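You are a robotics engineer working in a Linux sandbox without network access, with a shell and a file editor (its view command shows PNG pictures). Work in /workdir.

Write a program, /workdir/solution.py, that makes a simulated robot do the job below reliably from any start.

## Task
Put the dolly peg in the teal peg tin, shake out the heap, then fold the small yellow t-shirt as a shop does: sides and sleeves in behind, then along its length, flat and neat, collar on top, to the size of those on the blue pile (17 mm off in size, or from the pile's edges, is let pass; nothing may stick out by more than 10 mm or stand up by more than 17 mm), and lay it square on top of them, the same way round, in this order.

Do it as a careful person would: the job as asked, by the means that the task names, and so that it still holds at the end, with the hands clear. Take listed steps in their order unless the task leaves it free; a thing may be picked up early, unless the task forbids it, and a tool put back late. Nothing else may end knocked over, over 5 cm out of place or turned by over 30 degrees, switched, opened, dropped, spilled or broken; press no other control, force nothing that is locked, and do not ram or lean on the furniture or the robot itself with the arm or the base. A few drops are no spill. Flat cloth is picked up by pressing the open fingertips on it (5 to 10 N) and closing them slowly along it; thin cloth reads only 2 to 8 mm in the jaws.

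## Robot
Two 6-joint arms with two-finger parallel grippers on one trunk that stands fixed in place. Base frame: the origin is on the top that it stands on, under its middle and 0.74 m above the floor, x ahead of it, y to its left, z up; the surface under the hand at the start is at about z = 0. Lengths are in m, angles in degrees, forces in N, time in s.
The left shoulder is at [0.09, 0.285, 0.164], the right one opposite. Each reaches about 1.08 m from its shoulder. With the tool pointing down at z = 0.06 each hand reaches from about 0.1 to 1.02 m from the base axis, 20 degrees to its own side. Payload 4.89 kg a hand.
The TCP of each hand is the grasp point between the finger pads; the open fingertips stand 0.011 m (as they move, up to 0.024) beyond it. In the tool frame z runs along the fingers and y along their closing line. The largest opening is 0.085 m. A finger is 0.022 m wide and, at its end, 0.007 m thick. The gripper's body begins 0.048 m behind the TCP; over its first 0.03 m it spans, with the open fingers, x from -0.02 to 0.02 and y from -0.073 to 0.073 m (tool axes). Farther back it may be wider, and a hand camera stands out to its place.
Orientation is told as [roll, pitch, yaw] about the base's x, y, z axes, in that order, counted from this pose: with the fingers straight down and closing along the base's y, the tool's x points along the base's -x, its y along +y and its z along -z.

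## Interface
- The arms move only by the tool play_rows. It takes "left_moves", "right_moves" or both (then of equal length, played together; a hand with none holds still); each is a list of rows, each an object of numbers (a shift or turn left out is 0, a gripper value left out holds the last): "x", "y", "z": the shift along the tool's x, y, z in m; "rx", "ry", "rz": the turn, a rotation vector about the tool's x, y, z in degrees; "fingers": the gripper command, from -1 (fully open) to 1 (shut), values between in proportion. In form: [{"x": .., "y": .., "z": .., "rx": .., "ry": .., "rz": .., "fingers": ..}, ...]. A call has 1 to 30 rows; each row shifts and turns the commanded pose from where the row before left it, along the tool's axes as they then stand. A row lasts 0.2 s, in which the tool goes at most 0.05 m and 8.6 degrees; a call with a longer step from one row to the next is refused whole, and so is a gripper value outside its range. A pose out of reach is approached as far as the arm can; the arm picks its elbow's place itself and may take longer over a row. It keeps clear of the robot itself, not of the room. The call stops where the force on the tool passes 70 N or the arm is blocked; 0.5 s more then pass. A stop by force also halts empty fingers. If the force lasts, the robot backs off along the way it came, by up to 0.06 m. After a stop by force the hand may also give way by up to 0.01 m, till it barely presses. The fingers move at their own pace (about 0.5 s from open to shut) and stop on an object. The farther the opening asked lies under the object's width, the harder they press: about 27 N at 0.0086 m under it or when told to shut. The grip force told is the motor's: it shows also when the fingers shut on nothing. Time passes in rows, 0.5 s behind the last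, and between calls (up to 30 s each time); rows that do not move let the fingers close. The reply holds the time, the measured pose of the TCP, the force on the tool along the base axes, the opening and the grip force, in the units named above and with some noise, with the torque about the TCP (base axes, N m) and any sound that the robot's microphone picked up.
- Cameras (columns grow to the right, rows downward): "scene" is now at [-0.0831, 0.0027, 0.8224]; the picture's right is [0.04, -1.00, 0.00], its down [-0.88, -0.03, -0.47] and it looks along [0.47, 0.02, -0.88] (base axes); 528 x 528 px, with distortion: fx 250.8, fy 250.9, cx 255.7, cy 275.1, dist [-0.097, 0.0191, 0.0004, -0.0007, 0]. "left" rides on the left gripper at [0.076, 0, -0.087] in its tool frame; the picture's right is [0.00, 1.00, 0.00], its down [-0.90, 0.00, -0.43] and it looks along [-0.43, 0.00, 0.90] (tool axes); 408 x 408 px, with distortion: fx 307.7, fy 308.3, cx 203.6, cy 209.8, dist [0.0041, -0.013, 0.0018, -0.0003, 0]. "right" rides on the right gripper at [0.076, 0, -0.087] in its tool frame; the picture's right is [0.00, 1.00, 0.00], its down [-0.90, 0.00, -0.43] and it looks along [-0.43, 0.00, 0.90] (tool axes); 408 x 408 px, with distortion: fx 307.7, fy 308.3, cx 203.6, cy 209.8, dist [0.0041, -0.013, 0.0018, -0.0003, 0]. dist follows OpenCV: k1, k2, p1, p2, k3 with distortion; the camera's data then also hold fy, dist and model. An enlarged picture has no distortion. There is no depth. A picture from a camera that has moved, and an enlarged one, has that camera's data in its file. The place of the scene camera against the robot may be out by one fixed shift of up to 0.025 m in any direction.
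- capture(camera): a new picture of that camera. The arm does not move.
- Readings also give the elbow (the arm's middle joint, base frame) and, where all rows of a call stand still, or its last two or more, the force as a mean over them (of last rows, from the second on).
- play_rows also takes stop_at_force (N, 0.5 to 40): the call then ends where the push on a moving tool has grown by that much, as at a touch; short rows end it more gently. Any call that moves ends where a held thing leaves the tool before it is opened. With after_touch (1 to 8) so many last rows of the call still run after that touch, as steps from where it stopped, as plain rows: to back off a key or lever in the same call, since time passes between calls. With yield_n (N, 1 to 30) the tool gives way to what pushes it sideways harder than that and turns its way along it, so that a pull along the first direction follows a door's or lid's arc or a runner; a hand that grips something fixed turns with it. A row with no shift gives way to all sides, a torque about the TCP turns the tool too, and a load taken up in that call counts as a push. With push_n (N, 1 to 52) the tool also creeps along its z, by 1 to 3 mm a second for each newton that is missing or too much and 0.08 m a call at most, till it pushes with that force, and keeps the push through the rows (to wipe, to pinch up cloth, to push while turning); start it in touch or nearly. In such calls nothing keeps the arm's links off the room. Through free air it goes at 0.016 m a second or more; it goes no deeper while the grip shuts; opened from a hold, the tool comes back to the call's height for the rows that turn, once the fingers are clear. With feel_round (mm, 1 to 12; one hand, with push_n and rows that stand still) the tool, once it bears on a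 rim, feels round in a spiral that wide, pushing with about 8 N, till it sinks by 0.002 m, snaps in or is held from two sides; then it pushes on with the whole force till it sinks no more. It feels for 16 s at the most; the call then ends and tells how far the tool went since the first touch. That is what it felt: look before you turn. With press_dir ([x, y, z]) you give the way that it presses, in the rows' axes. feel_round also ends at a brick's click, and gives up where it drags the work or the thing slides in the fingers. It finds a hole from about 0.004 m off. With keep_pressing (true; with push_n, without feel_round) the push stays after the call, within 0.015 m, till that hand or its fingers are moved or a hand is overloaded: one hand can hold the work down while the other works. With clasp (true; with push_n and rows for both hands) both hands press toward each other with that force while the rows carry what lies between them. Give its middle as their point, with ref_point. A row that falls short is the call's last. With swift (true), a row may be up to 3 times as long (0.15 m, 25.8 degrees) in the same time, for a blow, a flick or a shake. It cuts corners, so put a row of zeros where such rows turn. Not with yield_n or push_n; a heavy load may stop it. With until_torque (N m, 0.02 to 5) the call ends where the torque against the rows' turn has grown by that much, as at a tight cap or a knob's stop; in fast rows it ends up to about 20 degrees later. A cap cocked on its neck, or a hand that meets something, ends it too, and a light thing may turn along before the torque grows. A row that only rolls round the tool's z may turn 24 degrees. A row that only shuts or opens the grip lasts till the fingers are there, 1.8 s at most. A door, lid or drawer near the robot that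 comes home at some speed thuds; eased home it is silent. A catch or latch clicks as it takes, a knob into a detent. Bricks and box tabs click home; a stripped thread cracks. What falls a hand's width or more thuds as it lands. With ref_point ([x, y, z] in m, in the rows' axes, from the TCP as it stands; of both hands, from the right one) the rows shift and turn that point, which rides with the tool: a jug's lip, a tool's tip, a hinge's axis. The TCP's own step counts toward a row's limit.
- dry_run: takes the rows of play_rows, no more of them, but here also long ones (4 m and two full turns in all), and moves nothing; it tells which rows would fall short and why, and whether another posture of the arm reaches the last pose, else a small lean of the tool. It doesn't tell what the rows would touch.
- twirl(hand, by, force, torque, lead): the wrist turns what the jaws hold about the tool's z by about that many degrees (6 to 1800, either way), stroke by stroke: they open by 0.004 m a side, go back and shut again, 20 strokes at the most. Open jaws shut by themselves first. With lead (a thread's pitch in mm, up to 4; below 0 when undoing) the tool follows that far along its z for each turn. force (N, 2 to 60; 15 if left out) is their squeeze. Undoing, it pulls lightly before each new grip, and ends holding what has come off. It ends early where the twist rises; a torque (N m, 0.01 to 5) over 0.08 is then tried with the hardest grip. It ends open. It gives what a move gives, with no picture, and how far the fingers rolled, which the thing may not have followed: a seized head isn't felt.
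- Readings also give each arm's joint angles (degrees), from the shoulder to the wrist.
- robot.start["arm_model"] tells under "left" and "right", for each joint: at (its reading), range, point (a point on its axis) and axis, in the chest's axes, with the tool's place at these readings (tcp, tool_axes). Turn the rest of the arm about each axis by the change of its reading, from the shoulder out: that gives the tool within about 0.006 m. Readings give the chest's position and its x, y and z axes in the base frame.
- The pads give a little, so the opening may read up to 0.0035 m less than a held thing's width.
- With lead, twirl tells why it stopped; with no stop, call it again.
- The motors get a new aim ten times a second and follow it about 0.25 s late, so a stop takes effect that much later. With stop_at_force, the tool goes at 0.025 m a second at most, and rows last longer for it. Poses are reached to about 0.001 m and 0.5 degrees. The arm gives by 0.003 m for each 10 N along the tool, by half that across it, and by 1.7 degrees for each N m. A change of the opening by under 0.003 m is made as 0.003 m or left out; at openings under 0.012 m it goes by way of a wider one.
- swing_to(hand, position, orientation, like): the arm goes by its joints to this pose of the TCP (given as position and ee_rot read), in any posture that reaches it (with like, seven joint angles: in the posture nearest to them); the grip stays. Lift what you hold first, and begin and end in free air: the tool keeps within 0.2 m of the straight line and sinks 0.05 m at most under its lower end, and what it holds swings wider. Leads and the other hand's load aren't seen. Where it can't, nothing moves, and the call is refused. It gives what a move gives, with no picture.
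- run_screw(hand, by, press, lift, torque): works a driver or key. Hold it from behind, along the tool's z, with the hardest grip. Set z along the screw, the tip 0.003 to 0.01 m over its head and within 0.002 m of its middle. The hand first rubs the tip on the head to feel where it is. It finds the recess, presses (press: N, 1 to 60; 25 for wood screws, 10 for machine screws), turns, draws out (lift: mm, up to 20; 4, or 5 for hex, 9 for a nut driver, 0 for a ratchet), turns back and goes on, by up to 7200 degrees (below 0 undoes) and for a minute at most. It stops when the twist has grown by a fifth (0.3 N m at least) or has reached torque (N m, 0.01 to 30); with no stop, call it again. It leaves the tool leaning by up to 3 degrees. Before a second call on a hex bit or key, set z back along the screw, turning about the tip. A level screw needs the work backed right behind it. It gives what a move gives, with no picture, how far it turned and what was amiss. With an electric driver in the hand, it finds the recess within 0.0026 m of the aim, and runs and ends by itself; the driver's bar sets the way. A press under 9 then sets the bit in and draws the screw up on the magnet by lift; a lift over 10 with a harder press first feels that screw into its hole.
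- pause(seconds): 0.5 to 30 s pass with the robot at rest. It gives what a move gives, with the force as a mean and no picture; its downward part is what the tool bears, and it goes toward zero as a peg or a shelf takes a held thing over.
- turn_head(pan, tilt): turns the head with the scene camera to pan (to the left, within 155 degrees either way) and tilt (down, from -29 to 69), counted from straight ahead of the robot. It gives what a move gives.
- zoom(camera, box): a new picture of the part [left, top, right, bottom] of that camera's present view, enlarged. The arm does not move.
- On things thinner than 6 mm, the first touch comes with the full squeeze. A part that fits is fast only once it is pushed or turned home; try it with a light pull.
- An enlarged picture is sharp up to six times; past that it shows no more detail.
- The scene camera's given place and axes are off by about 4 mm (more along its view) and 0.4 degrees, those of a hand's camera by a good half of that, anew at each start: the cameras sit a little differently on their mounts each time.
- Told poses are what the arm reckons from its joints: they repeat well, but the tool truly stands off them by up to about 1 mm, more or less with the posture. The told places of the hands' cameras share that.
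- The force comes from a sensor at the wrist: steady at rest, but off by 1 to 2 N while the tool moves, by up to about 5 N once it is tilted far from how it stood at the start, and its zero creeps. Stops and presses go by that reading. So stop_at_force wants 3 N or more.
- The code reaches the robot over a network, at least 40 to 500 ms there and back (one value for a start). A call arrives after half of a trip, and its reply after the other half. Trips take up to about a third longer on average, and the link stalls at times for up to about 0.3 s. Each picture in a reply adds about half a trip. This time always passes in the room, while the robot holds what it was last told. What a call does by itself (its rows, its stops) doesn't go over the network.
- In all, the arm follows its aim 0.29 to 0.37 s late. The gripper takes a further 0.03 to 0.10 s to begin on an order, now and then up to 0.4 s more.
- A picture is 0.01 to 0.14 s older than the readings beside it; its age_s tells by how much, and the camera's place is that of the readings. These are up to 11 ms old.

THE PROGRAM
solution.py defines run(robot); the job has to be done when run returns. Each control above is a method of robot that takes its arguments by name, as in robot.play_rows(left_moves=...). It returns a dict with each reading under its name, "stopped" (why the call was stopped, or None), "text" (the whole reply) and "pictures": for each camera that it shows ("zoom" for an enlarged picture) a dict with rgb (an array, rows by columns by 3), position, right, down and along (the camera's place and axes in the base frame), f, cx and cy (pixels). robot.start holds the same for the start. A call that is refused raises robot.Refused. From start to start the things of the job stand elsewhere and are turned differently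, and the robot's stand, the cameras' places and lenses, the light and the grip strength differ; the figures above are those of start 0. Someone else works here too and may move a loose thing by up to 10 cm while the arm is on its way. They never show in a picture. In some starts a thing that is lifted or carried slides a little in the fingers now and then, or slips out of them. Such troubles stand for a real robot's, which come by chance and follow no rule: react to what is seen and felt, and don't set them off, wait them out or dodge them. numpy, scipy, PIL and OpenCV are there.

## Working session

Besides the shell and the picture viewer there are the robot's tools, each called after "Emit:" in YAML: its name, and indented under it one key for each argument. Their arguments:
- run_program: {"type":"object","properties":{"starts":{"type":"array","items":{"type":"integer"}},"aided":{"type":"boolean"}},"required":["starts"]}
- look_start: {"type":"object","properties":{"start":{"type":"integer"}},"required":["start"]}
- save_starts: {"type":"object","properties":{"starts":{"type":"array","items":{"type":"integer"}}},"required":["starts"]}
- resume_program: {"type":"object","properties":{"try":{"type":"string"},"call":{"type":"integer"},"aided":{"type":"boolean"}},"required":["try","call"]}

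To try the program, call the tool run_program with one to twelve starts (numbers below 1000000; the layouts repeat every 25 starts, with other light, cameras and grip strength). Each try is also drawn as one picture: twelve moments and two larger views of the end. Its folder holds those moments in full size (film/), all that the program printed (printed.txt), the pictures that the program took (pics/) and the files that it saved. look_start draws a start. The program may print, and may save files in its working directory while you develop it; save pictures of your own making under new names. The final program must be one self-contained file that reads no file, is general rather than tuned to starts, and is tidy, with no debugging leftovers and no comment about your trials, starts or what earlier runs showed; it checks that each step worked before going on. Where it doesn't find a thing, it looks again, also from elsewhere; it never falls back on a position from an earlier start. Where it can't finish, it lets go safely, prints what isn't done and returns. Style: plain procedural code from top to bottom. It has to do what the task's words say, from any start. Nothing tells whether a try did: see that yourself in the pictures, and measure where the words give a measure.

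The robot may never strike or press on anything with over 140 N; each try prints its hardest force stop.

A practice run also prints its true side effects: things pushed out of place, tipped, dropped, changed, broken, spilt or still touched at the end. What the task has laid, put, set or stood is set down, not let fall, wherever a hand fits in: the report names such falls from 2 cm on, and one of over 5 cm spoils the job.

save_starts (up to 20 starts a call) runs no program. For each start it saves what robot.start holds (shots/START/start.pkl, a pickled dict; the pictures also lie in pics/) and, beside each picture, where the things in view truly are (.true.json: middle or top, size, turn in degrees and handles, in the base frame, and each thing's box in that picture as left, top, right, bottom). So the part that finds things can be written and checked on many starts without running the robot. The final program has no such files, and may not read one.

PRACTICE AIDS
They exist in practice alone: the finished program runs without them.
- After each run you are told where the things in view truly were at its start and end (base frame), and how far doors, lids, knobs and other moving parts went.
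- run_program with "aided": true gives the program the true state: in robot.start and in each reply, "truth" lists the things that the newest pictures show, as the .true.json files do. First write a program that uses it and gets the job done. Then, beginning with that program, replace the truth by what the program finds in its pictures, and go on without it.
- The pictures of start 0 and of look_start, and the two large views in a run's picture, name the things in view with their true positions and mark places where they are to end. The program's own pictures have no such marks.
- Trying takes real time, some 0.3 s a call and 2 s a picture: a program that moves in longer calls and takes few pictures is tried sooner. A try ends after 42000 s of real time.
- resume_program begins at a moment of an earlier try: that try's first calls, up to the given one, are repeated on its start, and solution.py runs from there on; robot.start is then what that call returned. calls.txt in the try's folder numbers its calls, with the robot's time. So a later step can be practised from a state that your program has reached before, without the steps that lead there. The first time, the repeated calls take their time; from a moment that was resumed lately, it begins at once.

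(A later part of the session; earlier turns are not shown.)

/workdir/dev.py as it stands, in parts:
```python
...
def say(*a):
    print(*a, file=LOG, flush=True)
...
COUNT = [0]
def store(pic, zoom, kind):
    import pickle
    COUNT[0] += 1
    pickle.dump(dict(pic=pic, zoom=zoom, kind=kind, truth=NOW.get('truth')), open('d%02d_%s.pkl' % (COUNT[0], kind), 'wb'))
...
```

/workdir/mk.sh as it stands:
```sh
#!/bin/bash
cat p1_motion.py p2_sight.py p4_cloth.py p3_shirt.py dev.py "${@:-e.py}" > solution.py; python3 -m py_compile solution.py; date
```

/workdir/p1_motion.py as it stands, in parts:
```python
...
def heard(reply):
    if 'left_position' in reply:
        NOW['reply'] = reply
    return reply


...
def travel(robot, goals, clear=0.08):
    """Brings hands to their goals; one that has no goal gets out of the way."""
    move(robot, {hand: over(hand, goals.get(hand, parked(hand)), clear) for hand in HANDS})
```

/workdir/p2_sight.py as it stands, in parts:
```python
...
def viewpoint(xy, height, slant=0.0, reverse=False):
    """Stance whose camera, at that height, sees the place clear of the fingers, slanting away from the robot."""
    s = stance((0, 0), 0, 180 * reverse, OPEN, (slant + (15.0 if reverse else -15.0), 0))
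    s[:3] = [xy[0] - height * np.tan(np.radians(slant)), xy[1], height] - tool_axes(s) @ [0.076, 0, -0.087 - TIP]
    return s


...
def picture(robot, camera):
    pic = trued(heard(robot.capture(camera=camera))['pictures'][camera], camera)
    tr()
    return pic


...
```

View /workdir/tmp/a.png

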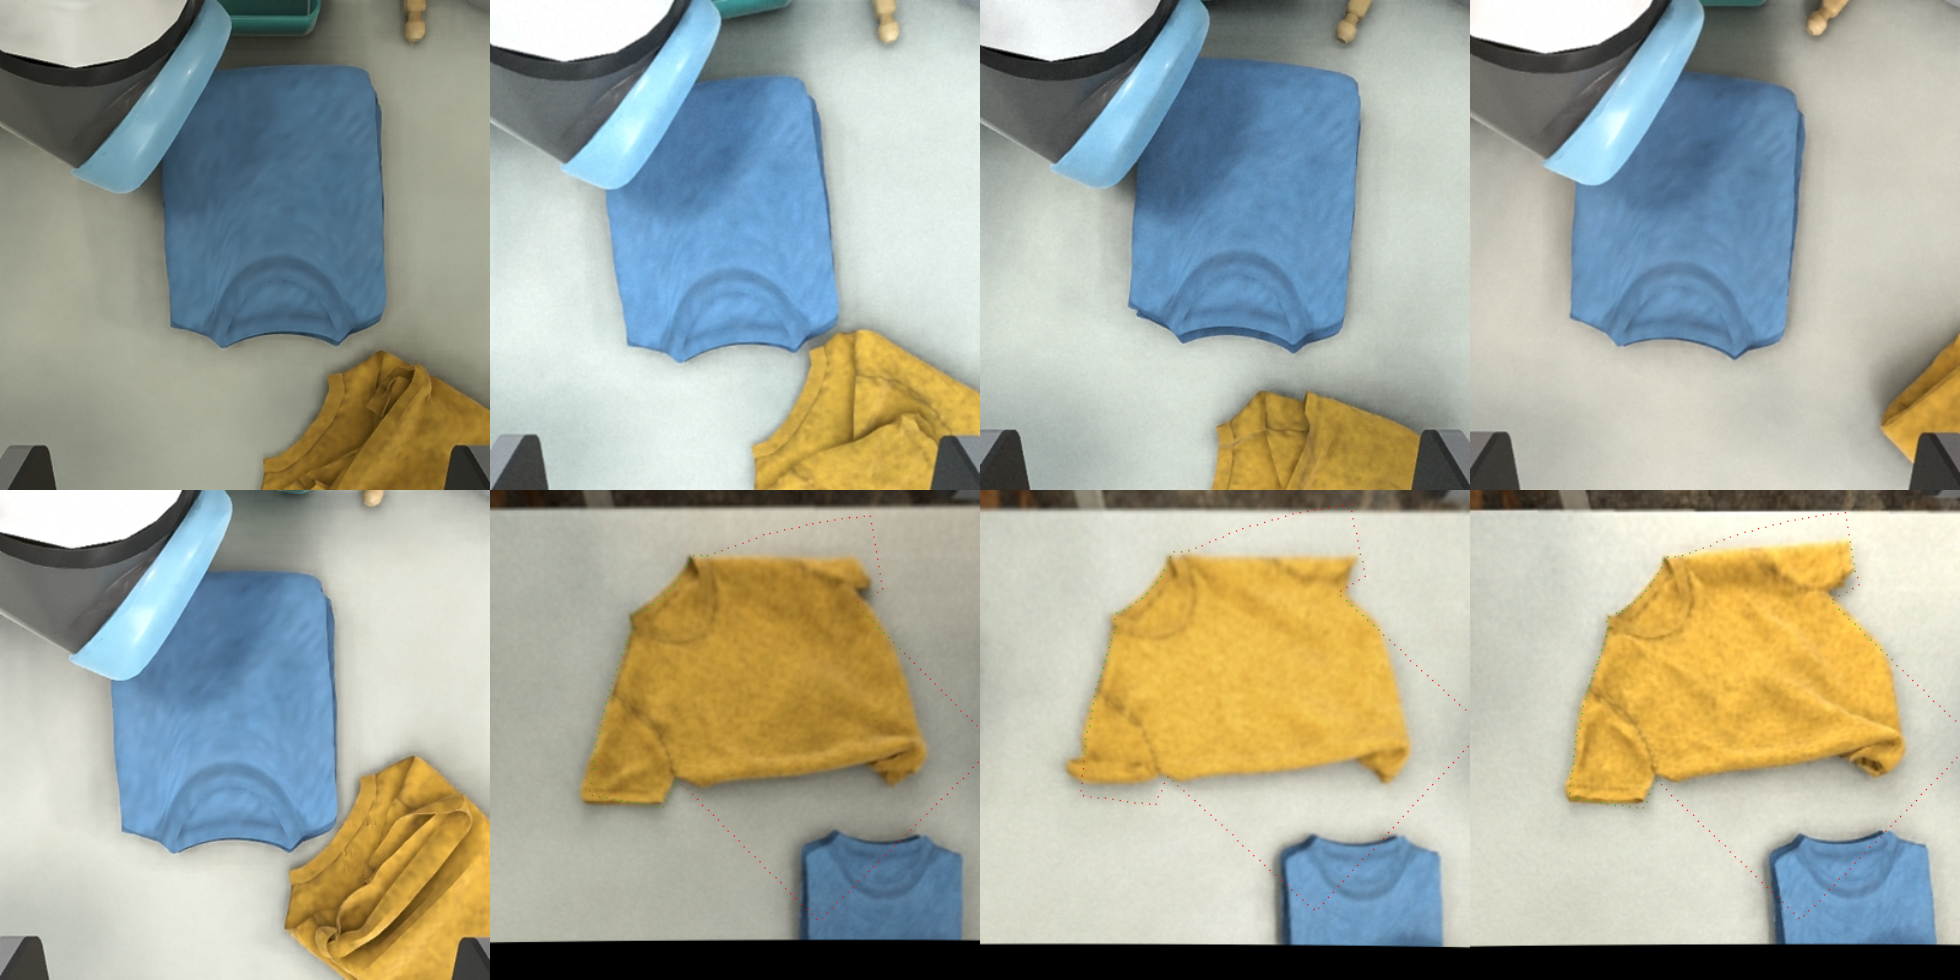

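```bash
cd /workdir
cat > look.py <<'E'


def run(robot):
    heard(robot.start)
    for name, hand, s in (('near', 'right', viewpoint((0.06, -0.16), 0.4, -10)), ('near2', 'right', viewpoint((0.08, -0.16), 0.45, -22)),
                          ('pile', 'right', viewpoint((0.22, -0.21), 0.42)), ('pile2', 'right', viewpoint((0.22, -0.21), 0.42, 0, True)),
                          ('heap', 'left', viewpoint((0.2, 0.2), 0.45)), ('right', 'right', viewpoint((0.45, -0.4), 0.55, 5))):
        try:
            travel(robot, {hand: s})
        except Trouble as e:
            say('TROUBLE', name, e)
        pic = picture(robot, hand)
        store(pic, None, name)
        cv2.imwrite('z%02d_%s.png' % (COUNT[0], name), pic['rgb'][..., ::-1])
E
./mk.sh look.py
```

```text
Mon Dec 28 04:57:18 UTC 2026
```

Emit:
run_program:
  starts: [0,2,4,5,8,10,13,15,17,19,21,23]
  aided: true

```text
start 0: the program ran to its end; ended at 21 s after 12 calls; force stops 0; side effects: none; picture: runs/022_start0/film.png
truly, at the start (base frame, m): dolly peg middle [0.024, -0.074, 0.008], turned 3.0 degrees; tin top [0.031, -0.22, 0.004], turned -91.0 degrees; small yellow t-shirt middle [0.165, 0.209, 0.033], its own corners (two of the hem, then the upper outer ends) [[0.097, 0.209, 0.001], [0.156, 0.211, 0.001], [0.199, 0.11, 0.001], [0.11, 0.287, 0.001]], the middle of its top edge [0.254, 0.203, 0.008], 19% lying open; ironing basket middle [0.435, 0.408, 0.023], turned -1.0 degrees; folded blue t-shirt middle [0.211, -0.188, 0.031], turned -87.0 degrees; folded blue t-shirt middle [0.222, -0.183, 0.01], turned -90.0 degrees
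truly, at the end (base frame, m): dolly peg middle [0.024, -0.074, 0.008], turned 3.0 degrees; tin top [0.031, -0.22, 0.004], turned -91.0 degrees; small yellow t-shirt middle [0.165, 0.209, 0.033], its own corners (two of the hem, then the upper outer ends) [[0.097, 0.209, 0.001], [0.156, 0.211, 0.001], [0.199, 0.11, 0.001], [0.11, 0.287, 0.001]], the middle of its top edge [0.254, 0.203, 0.008], 19% lying open; ironing basket middle [0.435, 0.408, 0.023], turned -1.0 degrees

start 2: the program ran to its end; ended at 22 s after 12 calls; force stops 0; side effects: none; picture: runs/022_start2/film.png
truly, at the start (base frame, m): dolly peg middle [0.031, -0.093, 0.008], turned -26.0 degrees; tin top [0.007, -0.216, 0.004], turned -88.0 degrees; small yellow t-shirt middle [0.155, 0.191, 0.033], its own corners (two of the hem, then the upper outer ends) [[0.223, 0.191, 0.001], [0.164, 0.189, 0.001], [0.121, 0.29, 0.001], [0.21, 0.113, 0.001]], the middle of its top edge [0.066, 0.197, 0.008], 19% lying open; ironing basket middle [0.484, 0.385, 0.023], turned -13.0 degrees; folded blue t-shirt middle [0.216, -0.197, 0.031], turned -93.0 degrees; folded blue t-shirt middle [0.226, -0.196, 0.01], turned -95.0 degrees
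truly, at the end (base frame, m): dolly peg middle [0.031, -0.093, 0.008], turned -26.0 degrees; tin top [0.007, -0.216, 0.004], turned -88.0 degrees; small yellow t-shirt middle [0.155, 0.191, 0.033], its own corners (two of the hem, then the upper outer ends) [[0.223, 0.191, 0.001], [0.164, 0.189, 0.001], [0.121, 0.29, 0.001], [0.21, 0.113, 0.001]], the middle of its top edge [0.066, 0.197, 0.008], 19% lying open; ironing basket middle [0.484, 0.385, 0.023], turned -13.0 degrees

start 4: the program ran to its end; ended at 21 s after 12 calls; force stops 0; side effects: none; picture: runs/022_start4/film.png
truly, at the start (base frame, m): dolly peg middle [0.031, -0.103, 0.008], turned -40.0 degrees; tin top [0.012, -0.235, 0.004], turned -90.0 degrees; small yellow t-shirt middle [0.165, 0.209, 0.033], its own corners (two of the hem, then the upper outer ends) [[0.097, 0.209, 0.001], [0.156, 0.211, 0.001], [0.199, 0.11, 0.001], [0.11, 0.287, 0.001]], the middle of its top edge [0.254, 0.203, 0.008], 19% lying open; ironing basket middle [0.464, 0.404, 0.023], turned 2.0 degrees
truly, at the end (base frame, m): dolly peg middle [0.031, -0.103, 0.008], turned -40.0 degrees; tin top [0.012, -0.235, 0.004], turned -90.0 degrees; small yellow t-shirt middle [0.165, 0.209, 0.033], its own corners (two of the hem, then the upper outer ends) [[0.097, 0.209, 0.001], [0.156, 0.211, 0.001], [0.199, 0.11, 0.001], [0.11, 0.287, 0.001]], the middle of its top edge [0.254, 0.203, 0.008], 19% lying open; ironing basket middle [0.464, 0.404, 0.023], turned 2.0 degrees

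start 5: the program ran to its end; ended at 21 s after 12 calls; force stops 0; side effects: none; picture: runs/022_start5/film.png
truly, at the start (base frame, m): dolly peg middle [0.01, -0.095, 0.008], turned -20.0 degrees; tin top [0.003, -0.218, 0.004], turned -98.0 degrees; small yellow t-shirt middle [0.165, 0.209, 0.033], its own corners (two of the hem, then the upper outer ends) [[0.097, 0.209, 0.001], [0.156, 0.211, 0.001], [0.199, 0.11, 0.001], [0.11, 0.287, 0.001]], the middle of its top edge [0.254, 0.203, 0.008], 19% lying open; ironing basket middle [0.537, 0.415, 0.023], turned 10.0 degrees; folded blue t-shirt middle [0.225, -0.229, 0.031], turned -88.0 degrees; folded blue t-shirt middle [0.235, -0.225, 0.01], turned -91.0 degrees
truly, at the end (base frame, m): dolly peg middle [0.01, -0.095, 0.008], turned -20.0 degrees; tin top [0.003, -0.218, 0.004], turned -98.0 degrees; small yellow t-shirt middle [0.165, 0.209, 0.033], its own corners (two of the hem, then the upper outer ends) [[0.097, 0.209, 0.001], [0.156, 0.211, 0.001], [0.199, 0.11, 0.001], [0.11, 0.287, 0.001]], the middle of its top edge [0.254, 0.203, 0.008], 19% lying open; ironing basket middle [0.537, 0.415, 0.023], turned 10.0 degrees

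start 8: the program ran to its end; ended at 22 s after 12 calls; force stops 0; side effects: none; picture: runs/022_start8/film.png
truly, at the start (base frame, m): dolly peg middle [0.016, -0.097, 0.008], turned -32.0 degrees; tin top [0.015, -0.228, 0.004], turned -108.0 degrees; small yellow t-shirt middle [0.155, 0.191, 0.033], its own corners (two of the hem, then the upper outer ends) [[0.223, 0.191, 0.001], [0.164, 0.189, 0.001], [0.121, 0.29, 0.001], [0.21, 0.113, 0.001]], the middle of its top edge [0.066, 0.197, 0.008], 19% lying open; ironing basket middle [0.474, 0.381, 0.023], turned -13.0 degrees; folded blue t-shirt middle [0.221, -0.219, 0.031], turned -92.0 degrees; folded blue t-shirt middle [0.232, -0.218, 0.01], turned -94.0 degrees
truly, at the end (base frame, m): dolly peg middle [0.016, -0.097, 0.008], turned -32.0 degrees; tin top [0.015, -0.228, 0.004], turned -108.0 degrees; small yellow t-shirt middle [0.155, 0.191, 0.033], its own corners (two of the hem, then the upper outer ends) [[0.223, 0.191, 0.001], [0.164, 0.189, 0.001], [0.121, 0.29, 0.001], [0.21, 0.113, 0.001]], the middle of its top edge [0.066, 0.197, 0.008], 19% lying open; ironing basket middle [0.474, 0.381, 0.023], turned -13.0 degrees

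start 10: the program ran to its end; ended at 22 s after 12 calls; force stops 0; side effects: none; picture: runs/022_start10/film.png
truly, at the start (base frame, m): dolly peg middle [0.035, -0.089, 0.008], turned -26.0 degrees; tin top [0.027, -0.243, 0.004], turned -89.0 degrees; small yellow t-shirt middle [0.155, 0.191, 0.033], its own corners (two of the hem, then the upper outer ends) [[0.223, 0.191, 0.001], [0.164, 0.189, 0.001], [0.121, 0.29, 0.001], [0.21, 0.113, 0.001]], the middle of its top edge [0.066, 0.197, 0.008], 19% lying open; ironing basket middle [0.488, 0.42, 0.023], turned 2.0 degrees; folded blue t-shirt middle [0.219, -0.235, 0.031], turned -88.0 degrees; folded blue t-shirt middle [0.229, -0.231, 0.01], turned -91.0 degrees
truly, at the end (base frame, m): dolly peg middle [0.035, -0.089, 0.008], turned -26.0 degrees; tin top [0.027, -0.243, 0.004], turned -89.0 degrees; small yellow t-shirt middle [0.155, 0.191, 0.033], its own corners (two of the hem, then the upper outer ends) [[0.223, 0.191, 0.001], [0.164, 0.189, 0.001], [0.121, 0.29, 0.001], [0.21, 0.113, 0.001]], the middle of its top edge [0.066, 0.197, 0.008], 19% lying open; ironing basket middle [0.488, 0.42, 0.023], turned 2.0 degrees

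start 13: the program ran to its end; ended at 23 s after 12 calls; force stops 0; side effects: none; picture: runs/022_start13/film.png
truly, at the start (base frame, m): dolly peg middle [0.016, -0.105, 0.008], turned -27.0 degrees; tin top [0.005, -0.233, 0.004], turned -85.0 degrees; small yellow t-shirt middle [0.155, 0.191, 0.033], its own corners (two of the hem, then the upper outer ends) [[0.223, 0.191, 0.001], [0.164, 0.189, 0.001], [0.121, 0.29, 0.001], [0.21, 0.113, 0.001]], the middle of its top edge [0.066, 0.197, 0.008], 19% lying open; ironing basket middle [0.459, 0.384, 0.023], turned -34.0 degrees
truly, at the end (base frame, m): dolly peg middle [0.016, -0.105, 0.008], turned -27.0 degrees; tin top [0.005, -0.233, 0.004], turned -85.0 degrees; small yellow t-shirt middle [0.155, 0.191, 0.033], its own corners (two of the hem, then the upper outer ends) [[0.223, 0.191, 0.001], [0.164, 0.189, 0.001], [0.121, 0.29, 0.001], [0.21, 0.113, 0.001]], the middle of its top edge [0.066, 0.197, 0.008], 19% lying open; ironing basket middle [0.459, 0.384, 0.023], turned -34.0 degrees

start 15: the program ran to its end; ended at 21 s after 12 calls; force stops 0; side effects: none; picture: runs/022_start15/film.png
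truly, at the start (base frame, m): dolly peg middle [0.024, -0.11, 0.008], turned -22.0 degrees; tin top [0.021, -0.227, 0.004], turned -99.0 degrees; small yellow t-shirt middle [0.155, 0.191, 0.033], its own corners (two of the hem, then the upper outer ends) [[0.223, 0.191, 0.001], [0.164, 0.189, 0.001], [0.121, 0.29, 0.001], [0.21, 0.113, 0.001]], the middle of its top edge [0.066, 0.197, 0.008], 19% lying open; ironing basket middle [0.525, 0.413, 0.023], turned 0.0 degrees; folded blue t-shirt middle [0.222, -0.232, 0.031], turned -89.0 degrees; folded blue t-shirt middle [0.232, -0.228, 0.01], turned -92.0 degrees
truly, at the end (base frame, m): dolly peg middle [0.024, -0.11, 0.008], turned -22.0 degrees; tin top [0.021, -0.227, 0.004], turned -99.0 degrees; small yellow t-shirt middle [0.155, 0.191, 0.033], its own corners (two of the hem, then the upper outer ends) [[0.223, 0.191, 0.001], [0.164, 0.189, 0.001], [0.121, 0.29, 0.001], [0.21, 0.113, 0.001]], the middle of its top edge [0.066, 0.197, 0.008], 19% lying open; ironing basket middle [0.525, 0.413, 0.023], turned 0.0 degrees

start 17: the program ran to its end; ended at 23 s after 12 calls; force stops 0; side effects: none; picture: runs/022_start17/film.png
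truly, at the start (base frame, m): dolly peg middle [0.023, -0.085, 0.008], turned -23.0 degrees; tin top [0.015, -0.209, 0.004], turned -90.0 degrees; small yellow t-shirt middle [0.155, 0.191, 0.033], its own corners (two of the hem, then the upper outer ends) [[0.223, 0.191, 0.001], [0.164, 0.189, 0.001], [0.121, 0.29, 0.001], [0.21, 0.113, 0.001]], the middle of its top edge [0.066, 0.197, 0.008], 19% lying open; ironing basket middle [0.48, 0.371, 0.023], turned -14.0 degrees
truly, at the end (base frame, m): dolly peg middle [0.023, -0.085, 0.008], turned -23.0 degrees; tin top [0.015, -0.209, 0.004], turned -90.0 degrees; small yellow t-shirt middle [0.155, 0.191, 0.033], its own corners (two of the hem, then the upper outer ends) [[0.223, 0.191, 0.001], [0.164, 0.189, 0.001], [0.121, 0.29, 0.001], [0.21, 0.113, 0.001]], the middle of its top edge [0.066, 0.197, 0.008], 19% lying open; ironing basket middle [0.48, 0.371, 0.023], turned -14.0 degrees

start 19: the program ran to its end; ended at 24 s after 12 calls; force stops 0; side effects: none; picture: runs/022_start19/film.png
truly, at the start (base frame, m): dolly peg middle [0.025, -0.089, 0.008], turned -4.0 degrees; tin top [0.023, -0.229, 0.004], turned -85.0 degrees; small yellow t-shirt middle [0.165, 0.209, 0.033], its own corners (two of the hem, then the upper outer ends) [[0.097, 0.209, 0.001], [0.156, 0.211, 0.001], [0.199, 0.11, 0.001], [0.11, 0.287, 0.001]], the middle of its top edge [0.254, 0.203, 0.008], 19% lying open; ironing basket middle [0.456, 0.385, 0.023], turned -1.0 degrees
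truly, at the end (base frame, m): dolly peg middle [0.025, -0.089, 0.008], turned -4.0 degrees; tin top [0.023, -0.229, 0.004], turned -85.0 degrees; small yellow t-shirt middle [0.165, 0.209, 0.033], its own corners (two of the hem, then the upper outer ends) [[0.097, 0.209, 0.001], [0.156, 0.211, 0.001], [0.199, 0.11, 0.001], [0.11, 0.287, 0.001]], the middle of its top edge [0.254, 0.203, 0.008], 19% lying open; ironing basket middle [0.456, 0.385, 0.023], turned -1.0 degrees

start 21: the program ran to its end; ended at 22 s after 12 calls; force stops 0; side effects: none; picture: runs/022_start21/film.png
truly, at the start (base frame, m): dolly peg middle [0.014, -0.107, 0.008], turned 0.0 degrees; tin top [0.008, -0.238, 0.004], turned -99.0 degrees; small yellow t-shirt middle [0.165, 0.209, 0.033], its own corners (two of the hem, then the upper outer ends) [[0.097, 0.209, 0.001], [0.156, 0.211, 0.001], [0.199, 0.11, 0.001], [0.11, 0.287, 0.001]], the middle of its top edge [0.254, 0.203, 0.008], 19% lying open; ironing basket middle [0.505, 0.38, 0.023], turned 15.0 degrees; folded blue t-shirt middle [0.216, -0.201, 0.031], turned -90.0 degrees; folded blue t-shirt middle [0.226, -0.198, 0.01], turned -93.0 degrees
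truly, at the end (base frame, m): dolly peg middle [0.014, -0.107, 0.008], turned 0.0 degrees; tin top [0.008, -0.238, 0.004], turned -99.0 degrees; small yellow t-shirt middle [0.165, 0.209, 0.033], its own corners (two of the hem, then the upper outer ends) [[0.097, 0.209, 0.001], [0.156, 0.211, 0.001], [0.199, 0.11, 0.001], [0.11, 0.287, 0.001]], the middle of its top edge [0.254, 0.203, 0.008], 19% lying open; ironing basket middle [0.505, 0.38, 0.023], turned 15.0 degrees

start 23: the program ran to its end; ended at 23 s after 12 calls; force stops 0; side effects: none; picture: runs/022_start23/film.png
truly, at the start (base frame, m): dolly peg middle [0.012, -0.092, 0.008], turned -21.0 degrees; tin top [0.024, -0.239, 0.004], turned -100.0 degrees; small yellow t-shirt middle [0.165, 0.209, 0.033], its own corners (two of the hem, then the upper outer ends) [[0.097, 0.209, 0.001], [0.156, 0.211, 0.001], [0.199, 0.11, 0.001], [0.11, 0.287, 0.001]], the middle of its top edge [0.254, 0.203, 0.008], 19% lying open; ironing basket middle [0.492, 0.384, 0.023], turned 6.0 degrees
truly, at the end (base frame, m): dolly peg middle [0.012, -0.092, 0.008], turned -21.0 degrees; tin top [0.024, -0.239, 0.004], turned -100.0 degrees; small yellow t-shirt middle [0.165, 0.209, 0.033], its own corners (two of the hem, then the upper outer ends) [[0.097, 0.209, 0.001], [0.156, 0.211, 0.001], [0.199, 0.11, 0.001], [0.11, 0.287, 0.001]], the middle of its top edge [0.254, 0.203, 0.008], 19% lying open; ironing basket middle [0.492, 0.384, 0.023], turned 6.0 degrees
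```

```bash
cd /workdir && ls && wc -l p*.py dev.py e.py look.py && cat p1_motion.py
```

```text
__pycache__
core.py
data14.py
dev.py
e.py
fit.py
ghost.py
lib.py
log.txt
look.py
mk.sh
mock.py
mont.py
old
p1_motion.py
p2_sight.py
p3_shirt.py
p4_cloth.py
pics
runs
scan.py
shots
solution.py
start0
tmp
tools_m.py
vis.py
vm.py
  180 p1_motion.py
  166 p2_sight.py
   74 p3_shirt.py
  339 p4_cloth.py
   42 dev.py
  101 e.py
   14 look.py
  916 total
import numpy as np
import cv2
from scipy import ndimage, spatial
from scipy.spatial.transform import Rotation

HANDS = ('left', 'right')
SIDE = {'left': 1, 'right': -1}
OTHER = {'left': 'right', 'right': 'left'}
OPEN = 0.085
TIP = 0.023         # from the TCP to the ends of the nearly shut fingers
WRIST = 0.265       # from the fingertips to the wrist
NOW = {'reply': None, 'aim': {}, 'mount': {}}


class Trouble(Exception):
    """A step did not go as planned."""


# ---------------------------------------------------------------- plane geometry

def unit(v):
    return np.asarray(v, float) / max(np.linalg.norm(v), 1e-9)


def heading(degrees):
    return np.array([np.cos(np.radians(degrees)), np.sin(np.radians(degrees))])


def bearing(v):
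    return float(np.degrees(np.arctan2(v[1], v[0])))


def wrapped(degrees):
    return (degrees + 180) % 360 - 180


def frame_of(pose):
    """A pose is (x, y, direction of the collar). Rows: across the shirt (u) and down its length (v)."""
    return np.array([heading(pose[2] - 90), -heading(pose[2])])


def on_table(pose, uv):
    return np.asarray(pose[:2]) + np.asarray(uv, float) @ frame_of(pose)


def on_shirt(pose, xy):
    return (np.asarray(xy, float) - pose[:2]) @ frame_of(pose).T


# ---------------------------------------------------------------- moving the hands

def stance(xy, z, yaw, width, lean=(0.0, 0.0)):
    """Place of the fingertips, yaw, lean (degrees, toward where the fingers point) and opening."""
    return np.array([xy[0], xy[1], z, yaw, lean[0], lean[1], width], float)


def varied(s, xy=None, z=None, yaw=None, width=None, lean=None):
    return stance(s[:2] if xy is None else xy, s[2] if z is None else z, s[3] if yaw is None else yaw,
                  s[6] if width is None else width, s[4:6] if lean is None else lean)


def tool_axes(s):
    turn = Rotation.from_rotvec([s[5], -s[4], 0], degrees=True) * Rotation.from_euler('z', s[3], degrees=True)
    return turn.as_matrix() * [-1, 1, -1]


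def heard(reply):
    if 'left_position' in reply:
        NOW['reply'] = reply
    return reply


def opening(hand):
    return NOW['reply'][hand + '_grip_width']


def standing(hand):
    """The hand's stance now; the orientation last asked for is kept where the reading agrees with it."""
    axes = Rotation.from_euler('xyz', NOW['reply'][hand + '_ee_rot'], degrees=True).as_matrix() * [-1, 1, -1]
    lean = np.degrees(np.arccos(np.clip(-axes[2, 2], -1, 1))) * unit(axes[:2, 2])
    yaw = bearing(-(Rotation.from_rotvec([-lean[1], lean[0], 0], degrees=True).as_matrix() @ axes)[:2, 0])
    tip = np.array(NOW['reply'][hand + '_position']) + TIP * axes[:, 2]
    s, aim = stance(tip, tip[2], yaw, opening(hand), lean), NOW['aim'].get(hand)
    if aim is not None:
        s[6] = aim[6]
        if not NOW['reply'].get('stopped') and abs(wrapped(aim[3] - yaw)) + np.linalg.norm(aim[4:6] - lean) < 2:
            s[3:6] = aim[3:6]
    return s


def arm_heading(hand, s):
    wrist = s[:2] - WRIST * tool_axes(s)[:2, 2] - [0.06, 0.42 * SIDE[hand]]
    return bearing(wrist) + SIDE[hand] * np.degrees(np.arcsin(min(0.127 / np.linalg.norm(wrist), 1)))


def wrist_roll(hand, s):
    return wrapped(s[3] - arm_heading(hand, s))


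def easy_yaw(hand, xy, yaw):
    """That yaw or its opposite, whichever rolls the wrist less."""
    return yaw if abs(wrist_roll(hand, stance(xy, 0, yaw, 0))) <= 90 else yaw + 180


def fingers(width):
    return float(np.clip(1 - 2 * width / OPEN, -1, 1))


def row_between(a, b):
    before, after = tool_axes(a), tool_axes(b)
    shift = before.T @ (b[:3] - a[:3] - TIP * (after[:, 2] - before[:, 2]))
    return np.r_[shift, Rotation.from_matrix(before.T @ after).as_rotvec(degrees=True)]


def rows_along(ways, step, turn):
    """Rows that take the hands through their stances in time with each other."""
    rows = {hand: [] for hand in ways}
    last = {hand: standing(hand) for hand in ways}
    for index in range(max(len(way) for way in ways.values())):
        legs, count = {}, 1
        for hand, way in ways.items():
            a, b = last[hand].copy(), way[min(index, len(way) - 1)].copy()
            a[3], b[3] = (arm_heading(hand, s) + wrist_roll(hand, s) for s in (a, b))
            parts = np.array([row_between(a + (b - a) * k / 4, a + (b - a) * (k + 1) / 4) for k in range(4)])
            size = max(np.linalg.norm(parts[:, :3], axis=1).max() / step, np.linalg.norm(parts[:, 3:], axis=1).max() / turn)
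            count = max(count, int(np.ceil(4 * size)))
            legs[hand], last[hand] = (a, b), b
        for hand, (a, b) in legs.items():
            for k in range(count):
                row = row_between(a + (b - a) * k / count, a + (b - a) * (k + 1) / count)
                rows[hand].append(dict(zip(('x', 'y', 'z', 'rx', 'ry', 'rz'), np.round(row, 6).tolist())))
            if abs(b[6] - a[6]) > 0.0005:
                rows[hand][-count]['fingers'] = fingers(b[6])
    return rows


def play(robot, rows, **options):
    reply = heard(robot.play_rows(**{hand + '_moves': r for hand, r in rows.items()}, **options))
    trace(reply, rows)
    return reply


def move(robot, ways, step=0.048, turn=8.2, **options):
    """Takes the hands along their ways and makes sure that they arrived."""
    rows = rows_along(ways, step, turn)
    total = len(next(iter(rows.values())))
    for first in range(0, total, 30):
        reply = play(robot, {hand: r[first:first + 30] for hand, r in rows.items()}, **options)
        if reply['stopped'] or 'out of reach' in reply['text']:
            for hand in ways:
                NOW['aim'].pop(hand, None)
            if 'stop_at_force' in options and 'as was asked' in (reply['stopped'] or ''):
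                return
            raise Trouble(reply['stopped'] or 'a pose was out of reach')
    for hand, way in ways.items():
        NOW['aim'][hand] = way[-1].copy()
        if np.linalg.norm(standing(hand)[:3] - way[-1][:3]) > 0.02:
            raise Trouble('the %s hand did not get where it was sent' % hand)


def in_reach(robot, ways):
    rows = rows_along(ways, 0.3, 60)
    text = robot.dry_run(**{hand + '_moves': r for hand, r in rows.items()})['text']
    say('   dry:', text[:300].replace('\n', ' '))
    return 'every row is in reach' in text


def over(hand, goal, clear=0.08):
    """A way through free air: up, across and down to the goal."""
    start = standing(hand)
    return [varied(start, z=max(start[2], clear)), varied(goal, z=max(goal[2], clear)), goal]


def parked(hand):
    return stance((0.42, 0.48 * SIDE[hand]), 0.25, 0, OPEN)


def travel(robot, goals, clear=0.08):
    """Brings hands to their goals; one that has no goal gets out of the way."""
    move(robot, {hand: over(hand, goals.get(hand, parked(hand)), clear) for hand in HANDS})
```

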